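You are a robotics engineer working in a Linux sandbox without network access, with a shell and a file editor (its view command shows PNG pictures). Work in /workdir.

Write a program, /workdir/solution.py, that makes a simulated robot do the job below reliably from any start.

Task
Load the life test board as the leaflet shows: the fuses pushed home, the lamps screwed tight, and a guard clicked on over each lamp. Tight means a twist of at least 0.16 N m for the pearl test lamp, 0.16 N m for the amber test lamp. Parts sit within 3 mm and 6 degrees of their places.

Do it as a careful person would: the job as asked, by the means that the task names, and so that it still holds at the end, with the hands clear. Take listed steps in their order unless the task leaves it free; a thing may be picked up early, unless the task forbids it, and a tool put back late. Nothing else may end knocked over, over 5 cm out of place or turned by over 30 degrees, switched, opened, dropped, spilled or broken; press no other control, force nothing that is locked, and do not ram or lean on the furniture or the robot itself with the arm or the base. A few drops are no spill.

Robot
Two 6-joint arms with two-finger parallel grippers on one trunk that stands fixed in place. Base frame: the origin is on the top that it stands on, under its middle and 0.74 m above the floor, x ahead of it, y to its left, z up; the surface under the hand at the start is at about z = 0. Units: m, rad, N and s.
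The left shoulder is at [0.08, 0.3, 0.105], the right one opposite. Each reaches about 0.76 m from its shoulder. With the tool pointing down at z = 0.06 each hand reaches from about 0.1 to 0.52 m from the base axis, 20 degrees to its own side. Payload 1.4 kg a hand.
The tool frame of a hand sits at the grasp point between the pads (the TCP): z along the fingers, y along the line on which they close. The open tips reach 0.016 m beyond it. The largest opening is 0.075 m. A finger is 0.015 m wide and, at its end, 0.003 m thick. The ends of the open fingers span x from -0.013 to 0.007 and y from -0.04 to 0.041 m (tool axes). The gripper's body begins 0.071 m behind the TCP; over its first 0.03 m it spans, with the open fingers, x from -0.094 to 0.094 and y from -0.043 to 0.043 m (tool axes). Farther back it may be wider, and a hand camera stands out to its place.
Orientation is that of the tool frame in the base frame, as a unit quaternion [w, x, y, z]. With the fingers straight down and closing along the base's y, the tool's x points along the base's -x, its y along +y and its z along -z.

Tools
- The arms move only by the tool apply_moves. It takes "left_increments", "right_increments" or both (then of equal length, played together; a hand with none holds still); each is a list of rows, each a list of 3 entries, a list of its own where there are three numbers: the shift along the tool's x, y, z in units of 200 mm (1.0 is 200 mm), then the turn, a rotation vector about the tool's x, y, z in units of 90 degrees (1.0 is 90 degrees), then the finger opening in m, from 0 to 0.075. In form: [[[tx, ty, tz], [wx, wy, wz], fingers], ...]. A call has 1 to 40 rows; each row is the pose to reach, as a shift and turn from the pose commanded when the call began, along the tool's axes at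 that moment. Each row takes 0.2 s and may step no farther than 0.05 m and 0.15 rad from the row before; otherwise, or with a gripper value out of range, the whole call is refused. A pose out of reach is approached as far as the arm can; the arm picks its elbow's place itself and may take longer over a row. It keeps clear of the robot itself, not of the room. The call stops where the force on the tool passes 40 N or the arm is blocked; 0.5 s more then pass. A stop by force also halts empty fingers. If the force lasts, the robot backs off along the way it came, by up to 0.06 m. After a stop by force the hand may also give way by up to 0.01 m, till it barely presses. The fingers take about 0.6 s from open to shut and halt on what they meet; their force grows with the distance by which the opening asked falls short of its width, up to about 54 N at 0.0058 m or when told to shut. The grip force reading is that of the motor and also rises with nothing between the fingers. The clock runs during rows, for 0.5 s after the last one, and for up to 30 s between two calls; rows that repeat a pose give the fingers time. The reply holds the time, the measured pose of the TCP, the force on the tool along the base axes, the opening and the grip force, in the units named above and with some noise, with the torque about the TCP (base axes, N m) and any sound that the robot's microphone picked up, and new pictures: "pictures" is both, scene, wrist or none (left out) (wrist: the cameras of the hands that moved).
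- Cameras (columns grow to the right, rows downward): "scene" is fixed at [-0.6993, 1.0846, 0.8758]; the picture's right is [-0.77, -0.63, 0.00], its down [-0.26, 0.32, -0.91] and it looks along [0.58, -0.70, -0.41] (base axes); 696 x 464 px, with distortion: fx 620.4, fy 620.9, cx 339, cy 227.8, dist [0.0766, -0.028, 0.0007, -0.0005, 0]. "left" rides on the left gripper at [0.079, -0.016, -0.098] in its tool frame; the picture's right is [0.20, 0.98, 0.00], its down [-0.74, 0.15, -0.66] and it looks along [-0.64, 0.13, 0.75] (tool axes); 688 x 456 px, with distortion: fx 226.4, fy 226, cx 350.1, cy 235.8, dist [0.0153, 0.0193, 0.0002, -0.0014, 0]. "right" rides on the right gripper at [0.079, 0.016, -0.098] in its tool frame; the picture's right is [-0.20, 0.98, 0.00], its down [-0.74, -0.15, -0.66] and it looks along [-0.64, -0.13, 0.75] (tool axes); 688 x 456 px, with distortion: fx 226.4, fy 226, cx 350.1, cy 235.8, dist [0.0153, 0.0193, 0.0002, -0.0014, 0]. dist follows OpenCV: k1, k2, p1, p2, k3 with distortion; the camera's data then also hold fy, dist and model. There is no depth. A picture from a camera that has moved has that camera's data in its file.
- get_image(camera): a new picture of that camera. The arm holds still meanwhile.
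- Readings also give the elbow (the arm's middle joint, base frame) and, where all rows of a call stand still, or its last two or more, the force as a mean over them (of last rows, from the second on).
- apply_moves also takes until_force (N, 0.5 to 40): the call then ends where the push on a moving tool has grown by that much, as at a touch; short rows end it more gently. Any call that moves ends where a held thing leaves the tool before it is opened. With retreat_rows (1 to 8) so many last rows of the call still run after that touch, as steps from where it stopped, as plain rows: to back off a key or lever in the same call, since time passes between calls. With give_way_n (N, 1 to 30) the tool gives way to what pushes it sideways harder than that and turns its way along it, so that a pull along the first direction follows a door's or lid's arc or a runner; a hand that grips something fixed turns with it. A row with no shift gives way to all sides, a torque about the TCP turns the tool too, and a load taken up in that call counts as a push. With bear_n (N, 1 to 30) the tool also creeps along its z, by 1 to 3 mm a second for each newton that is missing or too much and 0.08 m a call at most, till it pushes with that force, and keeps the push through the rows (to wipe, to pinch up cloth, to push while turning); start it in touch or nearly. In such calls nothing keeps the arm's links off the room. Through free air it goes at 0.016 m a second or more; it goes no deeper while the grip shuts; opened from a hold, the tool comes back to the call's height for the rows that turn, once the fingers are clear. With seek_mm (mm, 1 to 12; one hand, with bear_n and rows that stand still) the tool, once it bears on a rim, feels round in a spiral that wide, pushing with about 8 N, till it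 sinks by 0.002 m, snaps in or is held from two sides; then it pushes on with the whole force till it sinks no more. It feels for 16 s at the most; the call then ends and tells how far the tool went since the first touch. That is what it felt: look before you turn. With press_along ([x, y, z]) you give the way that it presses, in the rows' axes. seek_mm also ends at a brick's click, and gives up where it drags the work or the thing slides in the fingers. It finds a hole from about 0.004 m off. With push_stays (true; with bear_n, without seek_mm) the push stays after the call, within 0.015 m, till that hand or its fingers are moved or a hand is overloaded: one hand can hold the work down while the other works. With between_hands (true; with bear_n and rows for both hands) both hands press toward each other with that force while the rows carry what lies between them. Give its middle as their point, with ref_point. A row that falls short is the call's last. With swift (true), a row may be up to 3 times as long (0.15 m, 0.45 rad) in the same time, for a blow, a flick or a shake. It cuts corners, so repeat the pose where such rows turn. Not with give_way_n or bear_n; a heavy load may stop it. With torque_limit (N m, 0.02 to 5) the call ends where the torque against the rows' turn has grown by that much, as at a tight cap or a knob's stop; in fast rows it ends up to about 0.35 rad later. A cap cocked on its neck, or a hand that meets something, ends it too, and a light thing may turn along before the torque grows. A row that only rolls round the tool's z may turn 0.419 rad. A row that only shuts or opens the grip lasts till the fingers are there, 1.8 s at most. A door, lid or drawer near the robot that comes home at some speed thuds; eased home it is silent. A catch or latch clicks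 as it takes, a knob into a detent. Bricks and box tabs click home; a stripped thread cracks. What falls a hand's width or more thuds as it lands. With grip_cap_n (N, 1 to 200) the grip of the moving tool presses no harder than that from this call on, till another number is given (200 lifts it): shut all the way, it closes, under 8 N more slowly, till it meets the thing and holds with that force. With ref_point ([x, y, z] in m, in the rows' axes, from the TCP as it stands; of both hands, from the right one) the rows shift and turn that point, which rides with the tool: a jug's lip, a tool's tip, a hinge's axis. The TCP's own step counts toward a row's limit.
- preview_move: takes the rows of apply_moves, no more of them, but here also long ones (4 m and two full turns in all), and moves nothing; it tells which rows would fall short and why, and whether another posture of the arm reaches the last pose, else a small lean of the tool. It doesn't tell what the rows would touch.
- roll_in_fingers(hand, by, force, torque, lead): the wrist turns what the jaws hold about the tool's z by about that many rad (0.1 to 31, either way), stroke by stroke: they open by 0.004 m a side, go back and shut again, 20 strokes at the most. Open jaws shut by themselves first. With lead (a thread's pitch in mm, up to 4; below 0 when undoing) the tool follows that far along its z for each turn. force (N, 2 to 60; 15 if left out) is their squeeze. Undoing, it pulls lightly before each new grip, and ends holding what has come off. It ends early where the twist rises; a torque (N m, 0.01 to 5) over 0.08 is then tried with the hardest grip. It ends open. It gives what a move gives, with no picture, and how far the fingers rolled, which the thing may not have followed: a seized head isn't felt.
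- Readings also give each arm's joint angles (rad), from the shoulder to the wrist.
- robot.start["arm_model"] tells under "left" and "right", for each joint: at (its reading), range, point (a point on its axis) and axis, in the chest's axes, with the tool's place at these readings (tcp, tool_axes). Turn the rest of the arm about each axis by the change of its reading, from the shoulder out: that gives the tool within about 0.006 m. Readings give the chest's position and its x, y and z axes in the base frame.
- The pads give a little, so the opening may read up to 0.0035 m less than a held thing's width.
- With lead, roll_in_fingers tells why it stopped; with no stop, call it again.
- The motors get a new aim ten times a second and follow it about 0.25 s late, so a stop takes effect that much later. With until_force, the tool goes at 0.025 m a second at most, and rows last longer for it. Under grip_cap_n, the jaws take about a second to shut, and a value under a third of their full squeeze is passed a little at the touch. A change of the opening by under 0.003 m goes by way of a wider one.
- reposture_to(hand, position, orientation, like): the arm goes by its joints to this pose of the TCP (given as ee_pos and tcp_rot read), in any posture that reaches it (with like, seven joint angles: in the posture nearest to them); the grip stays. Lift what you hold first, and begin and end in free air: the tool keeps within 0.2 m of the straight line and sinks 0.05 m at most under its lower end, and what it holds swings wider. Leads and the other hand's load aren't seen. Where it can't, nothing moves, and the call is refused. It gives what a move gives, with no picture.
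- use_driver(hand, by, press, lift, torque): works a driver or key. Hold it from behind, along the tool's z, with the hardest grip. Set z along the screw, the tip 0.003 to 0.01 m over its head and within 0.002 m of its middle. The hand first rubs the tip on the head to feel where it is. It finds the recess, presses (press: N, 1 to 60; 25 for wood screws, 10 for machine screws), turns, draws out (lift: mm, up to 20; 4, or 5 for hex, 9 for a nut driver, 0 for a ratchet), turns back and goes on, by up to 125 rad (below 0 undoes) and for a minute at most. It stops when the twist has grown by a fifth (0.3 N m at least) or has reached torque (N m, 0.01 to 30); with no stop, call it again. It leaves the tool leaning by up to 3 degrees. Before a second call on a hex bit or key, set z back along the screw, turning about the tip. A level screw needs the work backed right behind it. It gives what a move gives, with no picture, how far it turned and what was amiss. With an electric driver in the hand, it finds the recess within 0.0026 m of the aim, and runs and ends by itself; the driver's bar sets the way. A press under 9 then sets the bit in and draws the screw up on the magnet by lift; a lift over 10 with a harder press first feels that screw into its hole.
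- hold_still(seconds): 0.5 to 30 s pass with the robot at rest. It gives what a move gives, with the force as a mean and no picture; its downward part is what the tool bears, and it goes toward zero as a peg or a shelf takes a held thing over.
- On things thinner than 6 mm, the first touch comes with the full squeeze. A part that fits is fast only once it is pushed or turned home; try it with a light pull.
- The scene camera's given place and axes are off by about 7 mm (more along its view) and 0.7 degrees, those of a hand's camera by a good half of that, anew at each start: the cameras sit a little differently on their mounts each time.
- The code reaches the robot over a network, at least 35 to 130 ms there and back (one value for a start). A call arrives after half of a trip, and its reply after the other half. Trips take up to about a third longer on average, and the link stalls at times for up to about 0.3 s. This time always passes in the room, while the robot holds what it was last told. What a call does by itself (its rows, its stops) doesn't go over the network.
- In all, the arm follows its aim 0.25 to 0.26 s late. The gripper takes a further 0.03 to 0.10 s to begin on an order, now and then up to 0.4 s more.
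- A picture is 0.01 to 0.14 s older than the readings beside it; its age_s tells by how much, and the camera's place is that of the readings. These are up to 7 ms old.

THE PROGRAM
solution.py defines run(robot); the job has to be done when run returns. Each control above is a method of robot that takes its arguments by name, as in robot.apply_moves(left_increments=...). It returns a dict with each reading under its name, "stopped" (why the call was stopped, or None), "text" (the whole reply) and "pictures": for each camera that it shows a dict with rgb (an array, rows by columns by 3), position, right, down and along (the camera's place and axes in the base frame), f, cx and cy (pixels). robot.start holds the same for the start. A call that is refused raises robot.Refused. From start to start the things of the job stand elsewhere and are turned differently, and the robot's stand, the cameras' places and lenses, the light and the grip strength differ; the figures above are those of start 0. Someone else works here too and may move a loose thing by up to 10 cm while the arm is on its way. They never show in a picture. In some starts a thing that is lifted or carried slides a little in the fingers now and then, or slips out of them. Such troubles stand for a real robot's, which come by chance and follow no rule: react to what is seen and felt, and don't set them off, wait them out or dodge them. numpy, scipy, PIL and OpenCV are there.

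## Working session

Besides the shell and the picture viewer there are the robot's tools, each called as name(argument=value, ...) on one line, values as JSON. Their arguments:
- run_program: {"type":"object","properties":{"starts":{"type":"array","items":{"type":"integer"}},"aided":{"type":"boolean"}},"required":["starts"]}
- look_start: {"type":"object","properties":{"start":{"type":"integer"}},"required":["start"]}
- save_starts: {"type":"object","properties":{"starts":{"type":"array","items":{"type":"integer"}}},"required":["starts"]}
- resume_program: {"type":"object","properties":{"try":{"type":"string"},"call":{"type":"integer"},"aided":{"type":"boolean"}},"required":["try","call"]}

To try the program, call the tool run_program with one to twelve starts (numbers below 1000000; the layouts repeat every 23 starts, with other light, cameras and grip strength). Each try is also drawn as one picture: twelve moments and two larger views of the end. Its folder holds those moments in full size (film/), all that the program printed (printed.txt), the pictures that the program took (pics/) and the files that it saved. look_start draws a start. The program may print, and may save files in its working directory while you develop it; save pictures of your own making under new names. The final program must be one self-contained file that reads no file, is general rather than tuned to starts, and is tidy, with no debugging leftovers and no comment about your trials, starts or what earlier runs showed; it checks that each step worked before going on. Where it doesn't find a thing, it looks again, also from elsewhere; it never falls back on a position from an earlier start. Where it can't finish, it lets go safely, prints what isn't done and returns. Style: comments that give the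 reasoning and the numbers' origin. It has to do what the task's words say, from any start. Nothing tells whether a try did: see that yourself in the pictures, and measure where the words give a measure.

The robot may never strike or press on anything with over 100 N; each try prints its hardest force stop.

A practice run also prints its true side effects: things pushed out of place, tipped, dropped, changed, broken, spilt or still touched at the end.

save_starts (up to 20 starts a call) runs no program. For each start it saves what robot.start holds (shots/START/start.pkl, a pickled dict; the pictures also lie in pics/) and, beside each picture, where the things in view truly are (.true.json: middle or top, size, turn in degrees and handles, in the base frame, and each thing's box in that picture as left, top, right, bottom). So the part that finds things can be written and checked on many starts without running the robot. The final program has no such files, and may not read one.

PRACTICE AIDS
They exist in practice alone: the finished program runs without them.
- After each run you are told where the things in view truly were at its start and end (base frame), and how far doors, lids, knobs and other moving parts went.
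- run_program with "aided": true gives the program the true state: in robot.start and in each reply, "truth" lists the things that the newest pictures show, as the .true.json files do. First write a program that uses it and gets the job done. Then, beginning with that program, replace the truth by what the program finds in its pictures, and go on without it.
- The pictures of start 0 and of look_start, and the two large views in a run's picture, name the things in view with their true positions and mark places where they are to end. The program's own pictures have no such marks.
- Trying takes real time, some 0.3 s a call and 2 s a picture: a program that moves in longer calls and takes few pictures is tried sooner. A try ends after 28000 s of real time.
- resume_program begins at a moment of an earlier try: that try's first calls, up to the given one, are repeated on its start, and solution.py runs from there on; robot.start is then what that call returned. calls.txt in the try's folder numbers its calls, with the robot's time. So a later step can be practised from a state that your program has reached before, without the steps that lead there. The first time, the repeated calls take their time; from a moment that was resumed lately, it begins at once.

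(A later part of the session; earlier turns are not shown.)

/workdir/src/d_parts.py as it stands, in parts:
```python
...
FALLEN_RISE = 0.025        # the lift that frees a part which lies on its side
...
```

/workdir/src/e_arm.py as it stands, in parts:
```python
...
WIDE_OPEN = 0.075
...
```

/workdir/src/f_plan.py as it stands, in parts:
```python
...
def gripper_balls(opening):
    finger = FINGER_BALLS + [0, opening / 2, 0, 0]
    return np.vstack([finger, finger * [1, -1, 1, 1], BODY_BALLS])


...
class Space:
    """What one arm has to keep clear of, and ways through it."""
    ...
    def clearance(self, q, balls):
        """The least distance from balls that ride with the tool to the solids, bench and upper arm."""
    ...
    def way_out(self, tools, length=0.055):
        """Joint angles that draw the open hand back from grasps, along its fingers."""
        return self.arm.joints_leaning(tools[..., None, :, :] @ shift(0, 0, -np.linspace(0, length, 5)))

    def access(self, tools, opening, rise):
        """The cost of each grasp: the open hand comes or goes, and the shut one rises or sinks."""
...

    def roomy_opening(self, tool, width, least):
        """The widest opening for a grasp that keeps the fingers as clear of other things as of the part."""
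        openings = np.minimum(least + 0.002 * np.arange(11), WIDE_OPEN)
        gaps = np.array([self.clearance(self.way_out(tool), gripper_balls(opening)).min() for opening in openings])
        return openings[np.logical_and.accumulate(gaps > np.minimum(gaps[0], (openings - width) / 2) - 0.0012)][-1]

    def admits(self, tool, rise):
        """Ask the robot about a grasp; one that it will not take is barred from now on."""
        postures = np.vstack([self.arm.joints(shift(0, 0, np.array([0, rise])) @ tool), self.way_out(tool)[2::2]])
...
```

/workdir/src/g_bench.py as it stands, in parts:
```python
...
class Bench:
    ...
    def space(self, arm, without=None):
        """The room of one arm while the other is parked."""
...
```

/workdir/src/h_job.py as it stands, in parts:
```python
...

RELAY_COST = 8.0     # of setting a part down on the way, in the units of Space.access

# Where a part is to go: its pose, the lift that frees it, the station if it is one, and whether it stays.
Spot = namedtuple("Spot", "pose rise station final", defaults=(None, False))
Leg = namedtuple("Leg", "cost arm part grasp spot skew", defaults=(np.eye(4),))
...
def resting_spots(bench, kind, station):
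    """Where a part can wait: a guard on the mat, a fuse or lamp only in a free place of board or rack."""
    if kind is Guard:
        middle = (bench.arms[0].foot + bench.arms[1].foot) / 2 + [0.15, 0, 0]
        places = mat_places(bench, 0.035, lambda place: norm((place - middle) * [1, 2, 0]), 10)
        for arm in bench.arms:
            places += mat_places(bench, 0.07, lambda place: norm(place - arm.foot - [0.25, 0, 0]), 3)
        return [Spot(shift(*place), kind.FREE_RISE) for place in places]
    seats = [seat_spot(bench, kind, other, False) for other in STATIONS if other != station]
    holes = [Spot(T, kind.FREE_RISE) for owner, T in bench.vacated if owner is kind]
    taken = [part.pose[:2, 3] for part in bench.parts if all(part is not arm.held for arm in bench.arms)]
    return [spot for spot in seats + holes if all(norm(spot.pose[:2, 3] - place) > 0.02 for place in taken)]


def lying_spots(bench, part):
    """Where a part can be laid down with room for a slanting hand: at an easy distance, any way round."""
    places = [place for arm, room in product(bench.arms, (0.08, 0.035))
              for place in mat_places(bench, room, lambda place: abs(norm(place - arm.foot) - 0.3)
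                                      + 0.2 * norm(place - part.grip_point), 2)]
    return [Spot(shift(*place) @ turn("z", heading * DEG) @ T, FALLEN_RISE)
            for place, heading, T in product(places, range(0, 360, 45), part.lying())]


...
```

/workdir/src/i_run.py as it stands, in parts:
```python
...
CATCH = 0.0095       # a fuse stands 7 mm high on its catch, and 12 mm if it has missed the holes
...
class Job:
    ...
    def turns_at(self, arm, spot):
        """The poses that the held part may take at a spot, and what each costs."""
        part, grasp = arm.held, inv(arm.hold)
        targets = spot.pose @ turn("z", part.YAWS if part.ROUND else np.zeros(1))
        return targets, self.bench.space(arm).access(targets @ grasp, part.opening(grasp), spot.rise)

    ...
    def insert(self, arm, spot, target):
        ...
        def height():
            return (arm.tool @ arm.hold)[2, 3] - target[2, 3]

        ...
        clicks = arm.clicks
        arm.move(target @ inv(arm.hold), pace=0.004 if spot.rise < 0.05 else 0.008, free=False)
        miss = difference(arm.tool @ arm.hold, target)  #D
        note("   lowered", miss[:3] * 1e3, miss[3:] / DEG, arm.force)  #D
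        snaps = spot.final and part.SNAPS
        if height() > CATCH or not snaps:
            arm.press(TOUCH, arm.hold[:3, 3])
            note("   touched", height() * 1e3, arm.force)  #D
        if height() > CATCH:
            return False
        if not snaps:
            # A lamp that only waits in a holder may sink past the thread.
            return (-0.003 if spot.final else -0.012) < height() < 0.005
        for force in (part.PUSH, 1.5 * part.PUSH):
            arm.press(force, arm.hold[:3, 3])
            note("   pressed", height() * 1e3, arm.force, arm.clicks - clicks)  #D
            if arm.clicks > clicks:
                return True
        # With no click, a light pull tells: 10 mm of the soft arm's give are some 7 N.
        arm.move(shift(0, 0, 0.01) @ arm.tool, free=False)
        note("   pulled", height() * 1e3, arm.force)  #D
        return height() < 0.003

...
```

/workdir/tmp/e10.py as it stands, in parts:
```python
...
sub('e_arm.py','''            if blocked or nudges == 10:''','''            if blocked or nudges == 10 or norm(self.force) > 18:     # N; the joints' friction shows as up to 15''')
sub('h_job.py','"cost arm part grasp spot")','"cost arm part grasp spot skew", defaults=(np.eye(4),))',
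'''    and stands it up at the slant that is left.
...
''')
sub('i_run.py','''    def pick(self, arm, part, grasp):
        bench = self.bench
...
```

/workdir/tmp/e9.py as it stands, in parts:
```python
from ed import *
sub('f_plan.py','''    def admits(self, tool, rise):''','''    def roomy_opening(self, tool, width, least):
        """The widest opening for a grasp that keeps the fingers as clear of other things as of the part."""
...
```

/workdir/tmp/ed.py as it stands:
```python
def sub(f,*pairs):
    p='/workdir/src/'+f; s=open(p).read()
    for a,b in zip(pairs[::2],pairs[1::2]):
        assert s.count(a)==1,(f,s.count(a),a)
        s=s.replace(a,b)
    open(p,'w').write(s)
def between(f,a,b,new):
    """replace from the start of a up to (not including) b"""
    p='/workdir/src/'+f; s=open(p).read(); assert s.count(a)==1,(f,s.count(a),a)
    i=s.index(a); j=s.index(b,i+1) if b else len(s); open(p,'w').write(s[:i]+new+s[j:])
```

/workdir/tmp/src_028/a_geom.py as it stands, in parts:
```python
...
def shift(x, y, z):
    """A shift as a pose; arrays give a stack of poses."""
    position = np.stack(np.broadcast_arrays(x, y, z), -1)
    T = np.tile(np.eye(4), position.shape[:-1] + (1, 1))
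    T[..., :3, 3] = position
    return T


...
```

```bash
cd /workdir && cat src/e_arm.py
```

```text
# ---------------------------------------------------------------- the arms

JOINTS = [0, 1, 3, 4, 5, 6]          # the third of the seven readings is no joint
WIDE_OPEN = 0.075

# The hand cameras as built, in the tool frame, and how far (in their own axes) they may sit off.
MOUNT = {"left": pose(rot([-0.6012, -0.4864, 1.3032]), [0.0785, -0.0162, -0.0983]),
         "right": pose(rot([-0.5165, -0.6306, 1.6895]), [0.0785, 0.0162, -0.0983])}
MOUNT_SPREAD = np.array([0.0025, 0.0025, 0.0045, 0.0045, 0.0045, 0.0045])

# Outlines of the right hand's fingers as its camera sees them, measured in pictures at several
# openings; the left hand is its mirror image. Each is: the finger's side, the way out along y,
# and corners in mm in the tool frame, y counted from the pad.
FINGER_OUTLINES = (
    (-1, -1, [[6.4, -2.8, 12.3], [6.5, -7.0, -12.1], [6.6, -15.3, -32.1], [6.4, -22.5, -49.0],
              [1.8, -27.5, -65.0]]),
    (1, 1, [[6.1, 3.5, 13.6], [6.4, 7.9, -12.2], [6.5, 19.4, -39.8], [6.3, 25.6, -54.3],
            [6.2, 25.6, -60.2]]),
    (-1, 1, [[5.0, 0.0, 15.4], [-4.4, 0.3, 15.2], [-17.8, 0.2, 0.9], [-47.7, -1.7, -32.9]]),
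    (1, -1, [[5.0, 0.7, 16.0], [-4.6, 0.5, 15.6], [-17.3, 0.5, 1.1], [-58.8, 3.3, -44.8]]))
FINGER_TIPS = {-1: [6.0, -1.0, 15.3], 1: [6.4, 1.3, 14.5]}
# A finger as a convex body (mm, y outward from the pad): a wedge that flares away from the camera.
FINGER_BODY = np.array([[6.5, 0, 16], [6.5, 3, 16], [-5, 0, 16], [-5, 3, 16], [-18, 0, 1], [6.5, 26, -54],
                        [6.5, 26, -71], [6.5, 0, -71], [-82, 0, -71], [-82, 15, -71]]) / 1000

# Friction lets each joint come to rest this far behind its aim, give or take 0.004 (rad, measured
# from moves in free air), and by a share of that after a short nudge.
SLACK = np.array([0.006, 0.0135, 0.0155, 0.012, 0.0095, 0.012])
NUDGE_SHARE = np.array([1, 1, 0.6, 0.85, 1, 0.85])
# The joints' stiffness in N m / rad, from how far they give when the tool presses.
STIFFNESS = np.array([80.0, 80.0, 80.0, 10.0, 10.0, 10.0])


def finger_edges(hand, opening):
    edges = []
    for side, out, corners in FINGER_OUTLINES:
        # A pad's far edge shows only while the camera looks onto that pad.
        if out != side and (opening < 0.01 or opening / 2 - side * MOUNT["right"][1, 3] < 0.008):
            continue
        corners = np.array(corners) / 1000 + [0, side * opening / 2, 0]
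        edges += [line_edge(a, b, [0, out, 0], DARK, 5, 0.15) for a, b in zip(corners, corners[1:])]
    for side, tip in FINGER_TIPS.items():
        place = np.array(tip) / 1000 + [0, side * opening / 2, 0]
        edges.append(np.tile(np.r_[place, 0, 1, 0, 0.7, 0, 0.7, DARK], (3, 1)))
    edges = np.vstack(edges)
    if hand == "left":
        edges[:, [1, 4, 7]] *= -1
    return edges


class Chain:
    """Kinematics of one arm, sized by the robot's own model of it. All of it takes stacks.

    The joint angles used here are: the azimuth of the arm's plane, three bends in that plane (the
    first from the vertical), the swing of the tool out of the plane, and its roll.
    """

    def __init__(self, start, hand):
        model = start["arm_model"][hand]
        chest = pose(nearest_rotation(np.array(start["chest axes"]).T), start["chest position"])
        points = apply(chest, np.array(model["point"])[JOINTS])
        axes = unit(np.array(model["axis"])[JOINTS]) @ chest[:3, :3].T
        tool = chest @ pose(nearest_rotation(np.array(model["tool_axes"]).T), model["tcp"])
        wrist = points[5] + axes[5] * ((points[4] - points[5]) @ axes[5])   # where the last two axes meet
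        self.foot = points[0] * [1, 1, 0]
        self.shoulder = np.array([norm((points[1] - points[0])[:2]), points[1, 2]])
        self.lengths = norm(np.diff([points[1], points[2], points[3], wrist], axis=0))
        self.wrist = apply(inv(tool), wrist)
        q = self.solve(tool)
        signs = np.sign((self.rates(q)[3:].T * axes).sum(1))
        travel = (np.array(model["range"]).T - model["at"])[:, JOINTS]
        self.low, self.high = np.sort(q + signs * travel, axis=0)
        self.low[2] = max(self.low[2], 0.4)    # a nearly straight elbow steers badly

    def corners(self, q):
        """Shoulder, elbow, the forearm's end and the wrist."""
        bends = np.cumsum(q[..., 1:4], -1)
        links = self.lengths[:, None] * np.stack([np.sin(bends), np.cos(bends)], -1)
        flat = self.shoulder + np.cumsum(np.insert(links, 0, 0, -2), -2)
        out, up = flat[..., 0], flat[..., 1]
        return self.foot + np.stack([out * np.cos(q[..., :1]), out * np.sin(q[..., :1]), up], -1)

    def forward(self, q):
        T = turn("z", q[..., 0]) @ turn("y", q[..., 1:4].sum(-1)) @ turn("x", q[..., 4]) @ turn("z", q[..., 5])
        T[..., :3, 3] = self.corners(q)[..., 3, :] - T[..., :3, :3] @ self.wrist
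        return T

    def solve(self, T):
        """Joint angles for a pose, whatever their ranges; beyond reach the elbow comes out straight."""
        x, y, z = np.moveaxis(apply(T, self.wrist) - self.foot, -1, 0)
        azimuth = np.arctan2(y, x)
        T = turn("z", -azimuth) @ T
        pitch = np.arctan2(T[..., 0, 2], T[..., 2, 2]) % (2 * np.pi)
        T = turn("y", -pitch) @ T
        upper, fore, last = self.lengths
        out = np.hypot(x, y) - last * np.sin(pitch) - self.shoulder[0]
        up = z - last * np.cos(pitch) - self.shoulder[1]
        elbow = np.arccos(np.clip((out ** 2 + up ** 2 - upper ** 2 - fore ** 2) / (2 * upper * fore), -1, 1))
        shoulder = np.arctan2(out, up) - np.arctan2(fore * np.sin(elbow), upper + fore * np.cos(elbow))
        return np.stack([azimuth, shoulder, elbow, pitch - shoulder - elbow,
                         np.arctan2(-T[..., 1, 2], T[..., 2, 2]), np.arctan2(-T[..., 0, 1], T[..., 0, 0])], -1)

    def rates(self, q, point=(0, 0, 0)):
        """How a point of the tool shifts, and the tool turns, with each joint."""
        T, plane = self.forward(q), turn("z", q[0]) @ turn("y", q[1:4].sum())
        points = np.vstack([self.foot, self.corners(q)[[0, 1, 2, 3, 3]]])
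        axes = np.array([UP] + [plane[:3, 1]] * 3 + [plane[:3, 0], T[:3, 2]])
        return np.vstack([np.cross(axes, apply(T, point) - points).T, axes.T])

    def margin(self, q, joints=slice(6)):
        """How far (rad) the joints are from their ends, and the wrist from the base's axis (0.1 per cm)."""
        wrist_out = norm((self.corners(q)[..., 3, :] - self.foot)[..., :2])
        return np.minimum(np.minimum(q - self.low, self.high - q)[..., joints].min(-1), 10 * (wrist_out - 0.05))


class Calibration:
    """Kalman filter for where tool and camera truly are, given the motors' readings.

    The state holds, six numbers each: the joints' zero errors, their play, the error of the arm's
    base, that of the camera's mount, and a rest that holds only nearby (flex and load).
    Poses count in the frame in which the board was first seen, hence the wide spread of the base.
    """

    ZERO, PLAY, BASE, CAMERA, LOCAL = (slice(6 * i, 6 * i + 6) for i in range(5))
    LOCAL_SPREAD = np.array([0.0006] * 3 + [0.003] * 3)

    def __init__(self, chain, hand):
        self.chain, self.hand = chain, hand
        self.x = np.zeros(30)
        self.covariance = np.diag(np.r_[0.02, 0.02, 0.03, 0.04, 0.04, 0.05, [0.004] * 6,
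                                        0.015, 0.015, 0.005, 0.012, 0.012, 0.05,
                                        MOUNT_SPREAD, self.LOCAL_SPREAD] ** 2)
        self.finger_views = self.board_views = 0

    def base(self, x=None):
        return about(self.chain.foot, twist((self.x if x is None else x)[self.BASE]))

    def tool(self, q, heading=0.0, x=None):
        """heading: the way in which each joint turned last, from -1 to 1."""
        x = self.x if x is None else x
        return self.base(x) @ self.chain.forward(q + x[self.ZERO] + x[self.PLAY] * heading) @ twist(x[self.LOCAL])

    def joints(self, tool, heading=0.0):
        x = self.x
        true = self.chain.solve(inv(self.base()) @ tool @ inv(twist(x[self.LOCAL])))
        return true - x[self.ZERO] - x[self.PLAY] * heading

    def mount(self, x=None):
        return MOUNT[self.hand] @ twist((self.x if x is None else x)[self.CAMERA])

    def forget_local(self, turned):
        """The local rest fades as the joints turn on (rad)."""
        kept = np.ones(30)
        kept[self.LOCAL] = fade = np.exp(-0.05 - turned / 0.5)
        self.x = self.x * kept
        self.covariance = self.covariance * np.outer(kept, kept)
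        self.covariance[self.LOCAL, self.LOCAL] += np.diag((1 - fade ** 2) * self.LOCAL_SPREAD ** 2)

    def learn(self, place, fit_with):
        """Update from a model whose pose in the camera's frame is place(state).

        fit_with(place, spread) fits that model and gives the fit, or None if it is no good.
        """
        expected = place(self.x)
        _, H = jacobian(lambda x: difference(place(x), expected), self.x)
        fit = fit_with(lambda d: moved(expected, d), 4 * H @ self.covariance @ H.T)
        if fit is None:
            return None
        # The errors of neighbouring edge points go together, so a fit counts as 40 points at most.
        information = fit.information * min(1, 40 / fit.count)
        prior, x = np.linalg.inv(self.covariance), self.x
        for _ in range(2):
            d, H = jacobian(lambda v: difference(place(v), expected), x)
            covariance = np.linalg.inv(prior + H.T @ information @ H)
            x = x + covariance @ (H.T @ information @ (fit.x - d) - prior @ (x - self.x))
        self.x, self.covariance = x, (covariance + covariance.T) / 2
        return fit


class Mishap(Exception):
    """A step did not work out; the job tidies up and tries again."""


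class Arm:
    """Moves one hand to true poses and takes its pictures."""

    def __init__(self, robot, hand, readings):
        self.robot, self.hand, self.readings = robot, hand, readings
        self.side = 1 if hand == "left" else -1
        self.chain = Chain(readings, hand)
        self.calibration = Calibration(self.chain, hand)
        self.q = self.read_joints()
        self.aim = self.q                # what the motors are told
        self.aim_doubt = None            # the covariance of its error, as shift and turn of the tool
        self.heading = np.zeros(6)
        self.fingers = WIDE_OPEN         # the opening asked for
        self.held = self.hold = None     # the part in the hand, and its pose in the tool frame
        self.taken = None                # that pose when it was gripped, or when it last slid
        self.shunned = []                # postures that gave trouble, each with a cost
        self.clicks = 0                  # how often something was heard to snap in

    # -- readings

    def read_joints(self):
        """Joint angles from the tool's reading, which is finer than their own."""
        w, x, y, z = self.readings[self.hand + "_tcp_rot"]
        rotation = Rotation.from_quat([x, y, z, w]).as_matrix()
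        return self.chain.solve(pose(rotation, self.readings[self.hand + "_ee_pos"]))

    @property
    def opening(self):
        return self.readings[self.hand + "_grip_width"]

    @property
    def force(self):
        return np.array(self.readings[self.hand + "_ft_force"], float)

    @property
    def torque(self):
        return np.array(self.readings[self.hand + "_torque"], float)

    @property
    def twist(self):
        """The torque against a clockwise roll of the hand."""
        return -self.torque @ self.chain.forward(self.q)[:3, 2]

    @property
    def tool(self):
        return self.calibration.tool(self.q, self.heading)

    @property
    def foot(self):
        return apply(self.calibration.base(), self.chain.foot)

    def lag(self, q):
        """The joints' slack in a posture: the shoulder's friction grows with the reach."""
        reach = norm((self.chain.corners(q)[3] - self.chain.foot)[:2])
        return SLACK * [1, 0.45 + 2.2 * reach, 1, 1, 1, 1]

    def call(self, control, **arguments):
        try:
            reply = getattr(self.robot, control)(**arguments)
        except self.robot.Refused as refusal:
            raise Mishap(f"{control} was refused: {refusal}") from refusal
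        self.readings.update(reply)
        self.clicks += any(word in str(reply.get("heard")) for word in ("snap", "click"))
        q = self.read_joints()
        self.heading = np.clip(self.heading + (q - self.q) / 0.006, -1, 1)
        self.calibration.forget_local(np.abs(q - self.q).max())
        self.q = q
        return reply

    def picture(self):
        picture = Picture(self.call("get_image", camera=self.hand)["pictures"][self.hand])
        picture.q, picture.heading, picture.opening = self.q, self.heading, self.opening
        self.orient(picture)
        picture.n = keep(None, None)  #D
        return picture

    def orient(self, picture):
        """Give one of this arm's pictures its pose and gripper mask by the newest calibration."""
        mount = self.calibration.mount()
        picture.pose = self.calibration.tool(picture.q, picture.heading) @ mount
        near, far = ((FINGER_BODY + [0, picture.opening / 2, 0]) * [1, side, 1] for side in (-self.side, self.side))
        body = [[x, y, z] for x in (-0.09, 0.008) for y in (-0.07, 0.07) for z in (-0.062, -0.11)]
        picture.hidden[:] = picture.hidden_between[:] = 0
        for points in (near, far, body):
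            picture.cover(picture.hidden, apply(inv(mount), points))
        # The camera sits 16 mm to one side; only a finger as near the middle hides what is between them.
        if picture.opening < 0.036:
            picture.cover(picture.hidden_between, apply(inv(mount), near), 2)

    # -- reach

    def joints(self, tools):
        return self.calibration.joints(tools, self.heading)

    def joints_leaning(self, tools, anchor=(0, 0, 0), most=24 * DEG):
        """Joint angles for poses, each leant outward about a point of the tool as little as will do.

        High up or far out, the wrist cannot bend enough to hold the fingers straight down.
        """
        centres = shift(*np.moveaxis(apply(tools, anchor), -1, 0))
        x, y, _ = np.moveaxis(apply(tools, self.chain.wrist) - self.foot, -1, 0)
        pivots = centres @ turn("z", np.arctan2(y, x))
        leans = turn("y", -np.arange(0, most + 1e-6, 1.5 * DEG))
        q = self.joints(pivots[..., None, :, :] @ leans @ (np.linalg.inv(pivots) @ tools)[..., None, :, :])
        least = np.minimum(self.chain.margin(q, slice(1, 4)), 0.03).argmax(-1)
        return np.take_along_axis(q, least[..., None, None], -2)[..., 0, :]

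    # -- moves

    def relax(self):
        """Set the aim to where the arm is. Rows count from the aim, which no reading tells."""
        self.aim = np.clip(self.q, self.chain.low + 0.01, self.chain.high - 0.01)
        T = self.chain.forward(self.aim)
        x, y, z, w = Rotation.from_matrix(T[:3, :3]).as_quat().tolist()
        try:
            self.call("reposture_to", hand=self.hand, position=T[:3, 3].tolist(), orientation=[w, x, y, z],
                      like=self.readings[self.hand + "_joint angles"])
            self.aim_doubt = spread_of(0.001, 0.003)
        except Mishap as refusal:  #D
            note("   RELAX REFUSED", refusal)  #D
            self.aim_doubt = spread_of(0.006, 0.03)  #D
        except Mishap:
            self.aim_doubt = spread_of(0.006, 0.03)

    def learn_aim(self, run, share=1.0):
        """Joints that have just run freely (rad) lag by their slack, and so tell where the aim truly is.

        The robot's aim strays from the sum of the rows by some millimetres, which is a lot for a
        nearly straight elbow. This is the update of a Kalman filter for that error.
        """
        used = np.abs(run) > 0.007
        to_joints = np.linalg.inv(self.chain.rates(self.aim))
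        H = to_joints[used]
        S = H @ self.aim_doubt @ H.T + 0.004 ** 2 * np.eye(len(H))
        gain, limit = self.aim_doubt @ H.T @ np.linalg.inv(S), 3 * np.sqrt(np.diag(S))
        miss = (self.q + share * np.sign(run) * self.lag(self.q) - self.aim)[used]
        self.aim = self.aim + to_joints @ gain @ np.clip(miss, -limit, limit)
        self.aim_doubt = self.aim_doubt - gain @ H @ self.aim_doubt

    def rows(self, aims):
        aims = np.clip(aims, self.chain.low + 0.002, self.chain.high - 0.002)
        steps = inv(self.chain.forward(self.aim)) @ self.chain.forward(aims)
        rows = [[(T[:3, 3] / 0.2).tolist(), (rotvec(T) / (np.pi / 2)).tolist(), self.fingers] for T in steps]
        return aims[-1], {self.hand + "_increments": rows}

    def admits(self, postures):
        """Whether the robot, which keeps clear of itself by rules of its own, takes these postures.

        They are tried a little more folded, as they are when the joints are led past their friction.
        """
        postures = np.array(postures) + [0, 0.02, 0.04, 0.02, 0, 0]
        way = np.linspace(self.aim, postures[0], 6)[1:-1]
        reply = self.call("preview_move", **self.rows(np.vstack([way, postures]))[1])
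        short = re.search(r"fall short: row ([\d, ]+)\(.*would meet", reply["text"])
        return not short or max(map(int, short[1].split(","))) <= len(way)

    def send(self, aims, fingers=None, **options):
        """Play joint aims as rows; gives the last reply."""
        if fingers is not None:
            self.fingers = float(np.clip(fingers, 0, WIDE_OPEN))
        aim, rows = self.rows(aims[:40])
        reply = self.call("apply_moves", **rows, **options)
        self.aim_doubt = self.aim_doubt + spread_of(0.0002 + 0.001 * norm((aim - self.aim)[:3]), 0.0004)
        self.aim = aim
        if reply["stopped"] or "out of reach" in reply["text"]:
            self.relax()
        if reply["stopped"] and "torque grew" not in reply["stopped"]:
            raise Mishap(f"the {self.hand} arm was {reply['stopped']}")
        if reply["stopped"] or len(aims) <= 40:
            return reply
        return self.send(self.divide(self.aim, aims[40], 0.04) + list(aims[41:]), **options)

    def divide(self, a, b, pace):
        """Steps from joint angles a to b of at most pace (m), and within a row's limit of 0.15 rad."""
        speed = np.array([self.chain.rates(q) @ (b - a) for q in np.linspace(a, b, 5)])
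        count = max(1, int(np.ceil(max(norm(speed[:, :3]).max() / pace, norm(speed[:, 3:]).max() / 0.14))))
        return list(np.linspace(a, b, count + 1)[1:])

    def follow(self, path, pace=0.04, pause=0, free=True, **options):
        """Run through joint angles, leading each joint by its lag, with pause rows at each.

        free: the move ends touching nothing, so that it shows how far the joints lag.
        """
        aims, q, lead = [self.aim], self.q, np.clip(self.aim - self.q, -self.lag(self.q), self.lag(self.q))
        run = np.zeros(6)      # how far each joint has turned since it last reversed
        for goal in path:
            run = np.where((goal - q) * run < 0, 0, run) + goal - q
            lead = np.clip(lead + 10 * (goal - q), -self.lag(goal), self.lag(goal))
            aims += self.divide(aims[-1], goal + lead, pace) + [goal + lead] * pause
            q = goal
        reply = self.send(aims[1:] + aims[-1:] * 2, **options)
        if free and "out of reach" not in reply["text"]:
            self.learn_aim(run)
        return reply

    def line_to(self, goal, step=0.01):
        """Joint angles along a straight line of the tool."""
        start = self.tool
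        d = difference(goal, start)
        count = int(max(norm(d[:3]) / step, norm(d[3:]) / 0.12)) + 1
        path = self.joints(np.array([moved(start, d * (i + 1) / count) for i in range(count)]))
        if self.chain.margin(path).min() < -0.03:
            raise Mishap("a pose is out of reach")
        return path

    def move(self, goal, pace=0.01, **options):
        return self.follow(self.line_to(goal, pace), pace=1.5 * pace, **options)

    def settle(self, goal, point=(0, 0, 0), tolerance=0.0006, height=0.4):
        """Nudge the joints till a point of the tool is where it would be at the goal.

        A joint that has to reverse ends less surely than one that goes on, and one that stays
        put adds no error at all. So the set of joints with the least expected error is moved.
        The tolerance grows with each nudge, for any of them may overshoot.
        """
        weight = np.array([1, 1, height, 0.025, 0.025, 0.02])    # a degree counts as 0.4 mm
        sets = [np.array([i >> j & 1 for j in range(6)], bool) for i in range(1, 64)]
        stuck = np.zeros(6)      # further lead for the joints that have not followed
        for nudges in range(11):
            error = weight * difference(goal @ shift(*point), self.tool @ shift(*point))
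            note("      settle", -error[:3] / weight[:3] * 1e3, -error[3:] / weight[3:] / DEG, (self.aim - self.q) * 1e3)  #D
            if norm(error) < min(tolerance * 1.17 ** nudges, 0.003):
                return
            blocked = (nudges >= 3 and norm(error) > 0.008) or (nudges and "leant on" in self.readings["text"])
            if blocked or nudges == 10 or norm(self.force) > 18:     # N; the joints' friction shows as up to 15
                self.relax()
                raise Mishap(f"the {self.hand} hand does not get to its place")
            J = weight[:, None] * self.chain.rates(self.q, point)
            lead, best = self.aim - self.q, None
            for used in sets:
                step = np.zeros(6)
                step[used] = np.linalg.lstsq(J[:, used], error, rcond=None)[0]
                step = used * (np.clip(self.q + step, self.chain.low + SLACK, self.chain.high - SLACK) - self.q)
                doubt = used * (np.where(step * self.heading > 0, 0.0015, 0.003) + 0.15 * np.abs(step))
                cost = ((error - J @ step) ** 2).sum() + ((J * doubt) ** 2).sum()
                if best is None or cost < best[0]:
                    best = cost, used, step
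            _, used, step = best
            # The joints that are to stay are eased off a little.
            q, stuck = self.q, stuck * (stuck * step > 0)
            ahead = NUDGE_SHARE * np.sign(step) * self.lag(q) + stuck
            aims = self.divide(self.aim, q + np.where(used, step + ahead, 0.6 * lead), 0.02)
            if "out of reach" not in self.send(aims + aims[-1:] * 3)["text"]:
                self.learn_aim(self.q - q, NUDGE_SHARE)
            stuck = (stuck + 0.003 * np.sign(step)) * ((self.q - q) * step < 0.4 * step ** 2)

    def press(self, force, point):
        """Press straight down through a point of the tool with about that force (N), then ease off."""
        give = self.chain.rates(self.q, point)[:3].T @ (-force * UP) / STIFFNESS
        there, back = self.divide(self.aim, self.aim + give, 0.006), self.divide(self.aim + give, self.aim, 0.015)
        return self.send(there + there[-1:] * 3 + back)

    def ease(self):
        """Take the lead off the joints, so that they don't drag on what the fingers meet."""
        self.send(self.divide(self.aim, self.q, 0.02))

    def grip(self, opening, **options):
        """Move the fingers, and wait till they are there or stand still."""
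        self.ease()
        for _ in range(4):
            before = self.opening
            self.send([self.aim], opening, **options)
            if min(abs(self.opening - opening) / 4, abs(self.opening - before)) < 0.0005:
                break
```

```bash
cd /workdir && cat dev/x9.py dev/mk.sh dev/rs.sh dev/final.py tmp/ed.py; cat src/c_board.py | head -40
```

```text
def run(robot):
    job=Job(robot); b=job.bench; rng=np.random.default_rng(int(np.sum(robot.start['pictures']['scene']['rgb'])))
    for a in b.arms: a.relax()
    b.survey(); pending=[]; travel=b.travel
    def slippery(arm,goal,opening=None):
        if arm.held and pending:
            pending.clear(); f=arm.follow
            def cut(route,**kw):
                P=np.vstack([arm.q,route]); s=rng.uniform(.05,.97)*(len(P)-1); i=int(s)
                return f(list(P[1:i+1])+[P[i]+(s-i)*(P[i+1]-P[i])],**kw)
            arm.follow=cut
            try: travel(arm,goal,opening)
            finally: arm.follow=f
            arm.grip(arm.opening+.012); arm.follow([arm.joints_leaning(shift(0,0,.02)@arm.tool)]); arm.grip(0)
        travel(arm,goal,opening)
    b.travel=slippery; out=[]
    kind=Fuse
    for st in rng.permutation(5).tolist()[:3]:
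        pending.append(1); job.dead_ends=0
        for _ in range(16):
            if b.is_done(kind,st) or job.dead_ends>1: break
            job.step(kind,st)
        fallen=[p for p in b.parts if p.fallen and isinstance(p,kind)]
        out.append('%d:%s%s%s'%(st+1,'done'*int(b.is_done(kind,st)),'+fallen'*len(fallen),'+missing'*sum(k is kind for k,c in b.missing())))
        if any(a.held for a in b.arms) or b.missing(): break
    note('NOTE',*out); print(*out)
_print=print
def print(*a,**k):
    if k or not a or not str(a[0]).startswith('Station'): _print(*a,**k)
#!/bin/bash
# dev build: all modules with the trace lines, an optional experiment, and the recorder
cd /workdir; cat src/[a-z]_*.py ${1:+dev/$1} dev/rec.py > solution.py; python3 -m py_compile solution.py; date
#!/bin/bash
# rescue events of a run, in short: rs.sh run lines
grep -h "MISHAP\|DROP\|BARRED\|PLAN\|EXAMINED\|DIVERT" /workdir/runs/$1/trace.txt | grep -v "slipped out" | sed -E 's/\(array\(\[[^]]*\]\), //; s/the commanded pose.*//; s/^\[([0-9]+) [0-9]+s\] +/\1 /; s/ (red|blue) fuse//; s/BARRED.*/BARRED/; s/EXAMINED/EX/; s/ err \[[^]]*\]//; s/.TRUE //; s/ yaw [-0-9]+\/.*//; s/MISHAP the/!/; s/(PLAN . [a-z]+) \[[^]]*\]/\1/; s/ +/ /g; s/\.[0-9]? / /g' | cut -c1-90 | head -${2:-20} | paste -sd'|'
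"""Build the final solution.py: all modules without the trace lines; report unused or undefined names."""
import ast,glob,re,builtins,collections
src=''.join(open(f).read() for f in sorted(glob.glob('/workdir/src/[a-z]_*.py')))
src=''.join(l for l in src.splitlines(True) if not l.rstrip().endswith('#D')).rstrip()+'\n'
open('/workdir/solution.py','w').write(src)
t=ast.parse(src); loads=collections.Counter(); defs=set()
for n in ast.walk(t):
    if isinstance(n,ast.Name): (loads.update([n.id]) if isinstance(n.ctx,ast.Load) else defs.add(n.id))
    elif isinstance(n,ast.Attribute): (loads.update(['.'+n.attr]) if isinstance(n.ctx,ast.Load) else defs.add(n.attr))
    elif isinstance(n,(ast.FunctionDef,ast.ClassDef)): defs.add(n.name)
    elif isinstance(n,ast.arg): defs.add(n.arg)
    elif isinstance(n,ast.alias): defs.add(n.asname or n.name)
    elif isinstance(n,ast.ExceptHandler) and n.name: defs.add(n.name)
print('unused:',sorted(d for d in defs if not loads[d] and not loads['.'+d] and not d.startswith('_')))
print('undefined:',sorted(l for l in loads if l[0]!='.' and l not in defs and not hasattr(builtins,l)))
for f in ast.walk(t):
    if isinstance(f,ast.FunctionDef):
        used={n.id for n in ast.walk(f) if isinstance(n,ast.Name) and isinstance(n.ctx,ast.Load)}
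        st={n.id for n in ast.walk(f) if isinstance(n,ast.Name) and isinstance(n.ctx,ast.Store)}|{a.arg for a in f.args.args}
        u=st-used-{'_','self','cls'}
        if u: print('  local unused in',f.name,u)
L=src.splitlines(); print(len(L),'lines; over 120:',[(i+1,len(l)) for i,l in enumerate(L) if len(l)>120])
print('blank runs:',len(re.findall(r'\n\n\n\n',src)), 'leftovers:',re.findall(r'\b(?:note|truth|keep)\(|#D|truth',src))
def sub(f,*pairs):
    p='/workdir/src/'+f; s=open(p).read()
    for a,b in zip(pairs[::2],pairs[1::2]):
        assert s.count(a)==1,(f,s.count(a),a)
        s=s.replace(a,b)
    open(p,'w').write(s)
def between(f,a,b,new):
    """replace from the start of a up to (not including) b"""
    p='/workdir/src/'+f; s=open(p).read(); assert s.count(a)==1,(f,s.count(a),a)
    i=s.index(a); j=s.index(b,i+1) if b else len(s); open(p,'w').write(s[:i]+new+s[j:])
# ---------------------------------------------------------------- the board
# Its frame lies on the bench under its middle, x from the fuse bases to the lamp holders and
# y towards station 1. The sizes are measured in hand camera pictures taken from many sides.

BOARD_HALF = (0.065, 0.210)
BOARD_TOP = 0.022
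STATION_Y = (0.16, 0.08, 0.0, -0.08, -0.16)
STATIONS = range(len(STATION_Y))
BASE_X, BASE_HALF, BASE_TOP = -0.036, 0.018, BOARD_TOP + 0.014     # fuse bases
PIN_Y, HOLE_RADIUS = 0.0095, 0.0026
HOLDER_X, HOLDER_RADIUS, HOLDER_TOP = 0.024, 0.0192, BOARD_TOP + 0.0273   # lamp holders
BORE_RADIUS, BORE_TOP = 0.0142, BOARD_TOP + 0.024
FLANGE_RADIUS, FLANGE_TOP = 0.0257, BOARD_TOP + 0.005


def board_edges(eye, fused=(), lamped=(), guarded=()):
    """The board's edges, without those that the parts at the named stations cover."""
    edges = []
    w, l = BOARD_HALF
    for s in (1, -1):
        for a, b, out, count in (([s * w, -l], [s * w, l], [s, 0, 0], 40),
                                 ([-w, s * l], [w, s * l], [0, s, 0], 14)):
            # The brown top meets either the green mat or the board's own shaded side.
            facing = np.dot(eye[:2] - a, out[:2])
            if facing < 0 or facing > 0.04:
                colour = REDDISH if facing < 0 else np.array([0.9, -0.3, 0.0])
                edges.append(line_edge(a + [BOARD_TOP], b + [BOARD_TOP], out, colour, count, 0.03))
    for station, y in enumerate(STATION_Y):
        top = np.array([BASE_X, y, BASE_TOP])
        for out in np.array([[1, 0, 0], [-1, 0, 0], [0, 1, 0], [0, -1, 0]]):
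            middle, side = top + BASE_HALF * out, BASE_HALF * np.array([-out[1], out[0], 0])
            edges.append(line_edge(middle - side, middle + side, out, BRIGHT, 6))
        if station not in fused:
            edges += [arc_edge(top + [0, s * PIN_Y, 0], HOLE_RADIUS, DARK, 8) for s in (1, -1)]
        away = np.arctan2(y - eye[1], HOLDER_X - eye[0])
        if station not in guarded:
            edges.append(arc_edge([HOLDER_X, y, HOLDER_TOP], HOLDER_RADIUS, BRIGHT, 24))
            edges.append(arc_edge([HOLDER_X, y, FLANGE_TOP], FLANGE_RADIUS, BRIGHT, 12, away + np.pi, 1.7))
        if station not in lamped:
            edges.append(arc_edge([HOLDER_X, y, BORE_TOP], BORE_RADIUS, [0, 0, -1], 12, away, 1.5))
```

```bash
cd /workdir/tmp && cp -r ../src src_030 && cat > e31.py <<'EOF'
from ed import *
between('f_plan.py','    def roomy_opening','    def admits','''    def roomy_opening(self, tool, width, least):
        """The opening for a grasp that leaves the fingers as much room to other things as to the part."""
        openings = least + 0.002 * np.arange(24)
        gaps = np.array([self.clearance(self.way_out(tool), gripper_balls(opening)).min() for opening in openings])
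        widest = openings[np.logical_and.accumulate(gaps > min(gaps[0], 0) - 0.0002)][-1]
        return np.clip((width + widest) / 2, least, WIDE_OPEN) if gaps[0] > self.least_gap else least

''')
sub('i_run.py',
'return targets, self.bench.space(arm).access(','return targets, self.bench.space(arm, part).access(',
'''        if height() > CATCH:
            return False
        if not snaps:
            # A lamp that only waits in a holder may sink past the thread.
            return (-0.003 if spot.final else -0.012) < height() < 0.005
''','''        if not snaps:
            # A lamp that only waits in a holder may sink past the thread.
            return (-0.003 if spot.final else -0.012) < height() < spot.leeway
        if height() > CATCH:
            return False
''')
sub('h_job.py',
'''# Where a part is to go: its pose, the lift that frees it, the station if it is one, and whether it stays.
Spot = namedtuple("Spot", "pose rise station final", defaults=(None, False))''',
'''MAT_LEEWAY = 0.015   # far from the board, against which the arms are calibrated, heights are less sure

# Where a part is to go: its pose, the lift that frees it, the station if it is one, whether it stays,
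# and how much too high it may seem to rest.
Spot = namedtuple("Spot", "pose rise station final leeway", defaults=(None, False, 0.005))''',
'''in the units of Space.access

''','''in the units of Space.access
''',
'[Spot(shift(*place), kind.FREE_RISE) for','[Spot(shift(*place), kind.FREE_RISE, leeway=MAT_LEEWAY) for',
'@ T, FALLEN_RISE)','@ T, FALLEN_RISE, leeway=MAT_LEEWAY)')
EOF
python3 e31.py && cd .. && head -12 src/h_job.py && ls runs | tail -6 && grep -n "MISHAP\|PLAN" runs/030_start109/trace.txt | head -12 && grep -n "PLAN" -A12 runs/030_start109/trace.txt | sed -n '60,100p' | cut -c1-170
```

```text
# ---------------------------------------------------------------- who takes what

RELAY_COST = 8.0     # of setting a part down on the way, in the units of Space.access
MAT_LEEWAY = 0.015   # far from the board, against which the arms are calibrated, heights are less sure

# Where a part is to go: its pose, the lift that frees it, the station if it is one, whether it stays,
# and how much too high it may seem to rest.
Spot = namedtuple("Spot", "pose rise station final leeway", defaults=(None, False, 0.005))
Leg = namedtuple("Leg", "cost arm part grasp spot skew", defaults=(np.eye(4),))


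def cheapest(legs):
029_start92
030_start106
030_start109
030_start113
030_start114
030_start92
34:[26 43s] PLAN 5 right blue fuse [ 197.7 -105.2] yaw 0 tilt 0 to 4 [ 273.  -155.7]  cost 13.1 
46:[44 80s] MISHAP the blue fuse slipped out of the fingers
62:[76 143s] PLAN 5 right blue fuse [ 229.3 -127.3] yaw 0 tilt 24 to 4 [ 273.  -155.7]  cost 5.3 
86:[101 184s] PLAN 5 right blue fuse [ 271.6 -155.8] yaw 0 tilt -10 to 4 [ 273.  -155.7]  cost -4.2 
111:[126 215s] PLAN 1 left red fuse [186.4  -9.7] yaw -90 tilt 0 to 0 [258.9 164. ]  cost 19.7 
126:[148 250s] MISHAP the red fuse slipped out of the fingers
142:[180 333s] PLAN 1 left red fuse [219.1 117.6] yaw 0 tilt 90 to None [ 93. 580.] lying cost 41.5 skew
160:[197 376s] MISHAP the left hand does not get to its place
165:[204 389s] PLAN 1 left red fuse [219.1 117.6] yaw 0 tilt 90 to None [ 93. 580.] lying cost 43.5 skew
183:[221 432s] MISHAP the left hand does not get to its place
188:[228 445s] PLAN 1 left red fuse [219.  117.6] yaw 0 tilt 90 to None [ 93. 580.] lying cost 45.0 skew
206:[245 488s] MISHAP the left hand does not get to its place
145-[183 357s]    locate red fuse 37 0.88 [-0.7  0.2  0.5] [0.3 0.3 0.2] TRUE [0.241, 0.115, 0.029] err [-1.5  0.4  1.5] tilt 90/89.7 yaw 0/-0.5
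146-[184 359s]       settle [-0.1  0.5  0.1] [ 0.1 -0.   0.1] [ -6.3  16.1  14.6 -12.2  10.9 -10.7]
147-[186 361s]    board left (269, 0.94) [-0.2  0.5  0.1] [ 0.1 -0.  -0.1]
148-[186 361s]    locate red fuse 40 0.95 [-0.2 -0.1 -0.3] [ 0.7  0.7 -0.1] TRUE [0.241, 0.115, 0.029] err [-1.7  0.4  1.3] tilt 90/90.4 yaw 0/-0.6
149-[186 361s]       settle [-2.2  1.8  7.9] [-0.4 -0.5  0.2] [ -5.7  23.9  28.3 -40.4   9.7  -8.1]
150-[187 362s]       settle [-2.2  1.9  7.6] [-0.2 -0.4  0.1] [ -2.3  41.3  19.3 -30.9   8.3  -5.8]
151-[188 364s]       settle [-2.   1.8  7.4] [-0.  -0.2  0.1] [ -1.9  41.5  16.  -35.5   4.7  -4.1]
152-[189 365s]       settle [-1.9  1.7  7.3] [ 0.1 -0.   0.1] [ -1.2  44.   14.  -37.7   2.6  -2.6]
153-[190 366s]       settle [-1.9  1.9  7.2] [ 0.1 -0.   0.1] [ -2.4  51.7   7.5 -35.3   1.5  -1.3]
154-[191 368s]       settle [-1.8  1.6  7.1] [0.5 0.3 0.3] [  0.2  42.8   6.9 -38.9   3.   -9.9]
--
165:[204 389s] PLAN 1 left red fuse [219.1 117.6] yaw 0 tilt 90 to None [ 93. 580.] lying cost 43.5 skew
166-[205 389s]    <preview_move> {'every row is in reach': ''}
167-[207 414s]    board left (404, 0.96) [ 0.1  0.6 -0.2] [ 0.1 -0.  -0. ]
168-[207 414s]    locate red fuse 39 0.93 [-0.9 -0.   1. ] [ 0.1  0.3 -0.2] TRUE [0.241, 0.115, 0.029] err [-1.8  0.4  2. ] tilt 90/90.5 yaw 0/-0.5
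169-[208 416s]       settle [-0.6  0.3 -1.1] [0.1 0.2 0.1] [ -6.1  13.6  13.1 -11.5   9.  -10.7]
170-[210 417s]    board left (269, 0.96) [-0.1  0.3  0.3] [-0.1 -0.  -0. ]
171-[210 417s]    locate red fuse 38 0.9 [ 0.  -0.1 -0.5] [ 0.3  0.1 -0.3] TRUE [0.241, 0.115, 0.029] err [-1.8  0.3  1.5] tilt 90/90.6 yaw 0/-0.7
172-[210 417s]       settle [-2.3  1.8  7.6] [0.1 0.2 0.3] [ -5.   21.6  27.9 -41.4   5.4  -9.7]
173-[211 419s]       settle [-2.4  2.   7.3] [0.1 0.2 0.3] [ -3.5  43.2  15.3 -27.5   3.2  -6.3]
174-[212 420s]       settle [-2.1  1.8  7.1] [0.2 0.4 0.3] [ -2.4  39.7  13.9 -36.2   1.7  -4.2]
175-[213 422s]       settle [-1.8  1.7  7.1] [0.3 0.6 0.3] [ -2.9  42.4  13.3 -38.2   0.8  -2.1]
176-[214 423s]       settle [-1.5  1.7  7. ] [0.7 1.  0.3] [ -1.8  38.   12.1 -38.    1.7  -1.4]
177-[215 424s]       settle [-1.6  1.3  6.8] [1.  1.3 0.4] [  0.8  41.8  15.7 -43.2   1.4 -11.2]
--
188:[228 445s] PLAN 1 left red fuse [219.  117.6] yaw 0 tilt 90 to None [ 93. 580.] lying cost 45.0 skew
189-[229 445s]    <preview_move> {'every row is in reach': ''}
190-[231 469s]    board left (408, 0.96) [ 0.   0.3 -0.5] [0.1 0.  0. ]
191-[231 469s]    locate red fuse 36 0.86 [-0.5  0.2  0.6] [0.6 0.4 0.3] TRUE [0.241, 0.115, 0.029] err [-1.5  0.4  1.4] tilt 90/90.8 yaw 0/-0.2
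192-[232 471s]       settle [-0.3 -0.2  0.7] [0.  0.1 0.2] [ -6.2  15.4  16.8 -14.2   9.1  -8.9]
193-[234 473s]    board left (271, 0.95) [-0.1  0.3  0.2] [-0.  -0.   0.1]
194-[234 473s]    locate red fuse 39 0.93 [ 0.1 -0.2 -0.3] [ 0.4  0.3 -0.9] TRUE [0.241, 0.115, 0.029] err [-1.4  0.4  1.1] tilt 90/91.2 yaw 0/-1.1
195-[234 473s]       settle [-1.7  2.   8. ] [-0.   0.2  0.9] [ -7.6  19.3  33.3 -46.5   6.4  -9.9]
196-[235 474s]       settle [-1.8  2.1  7.7] [0.1 0.2 1.1] [ -4.2  44.   19.7 -27.3   5.6 -12.2]
197-[236 476s]       settle [-1.6  1.9  7.6] [0.1 0.4 1. ] [ -3.5  42.9  15.2 -33.8  10.   -8.4]
198-[237 477s]       settle [-1.2  1.6  7.5] [0.4 0.6 1.2] [ -1.3  38.3  12.6 -34.2   8.2 -10.5]
199-[238 478s]       settle [-1.2  1.6  7. ] [0.7 1.  1.2] [ -1.   39.9  16.1 -40.4  11.5  -6.8]
200-[239 480s]       settle [-1.1  1.4  6.9] [1.1 1.7 1.1] [ -1.8  39.   16.7 -42.6  12.4  -5.5]
--
211:[252 500s] PLAN 1 left red fuse [219.1 117.6] yaw 0 tilt 90 to None [ 93. 580.] lying cost 46.4 skew
212-[253 500s]    <preview_move> {'every row is in reach': ''}
```

```bash
cd /workdir && dev/mk.sh x9.py
```

```text
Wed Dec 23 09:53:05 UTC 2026
```

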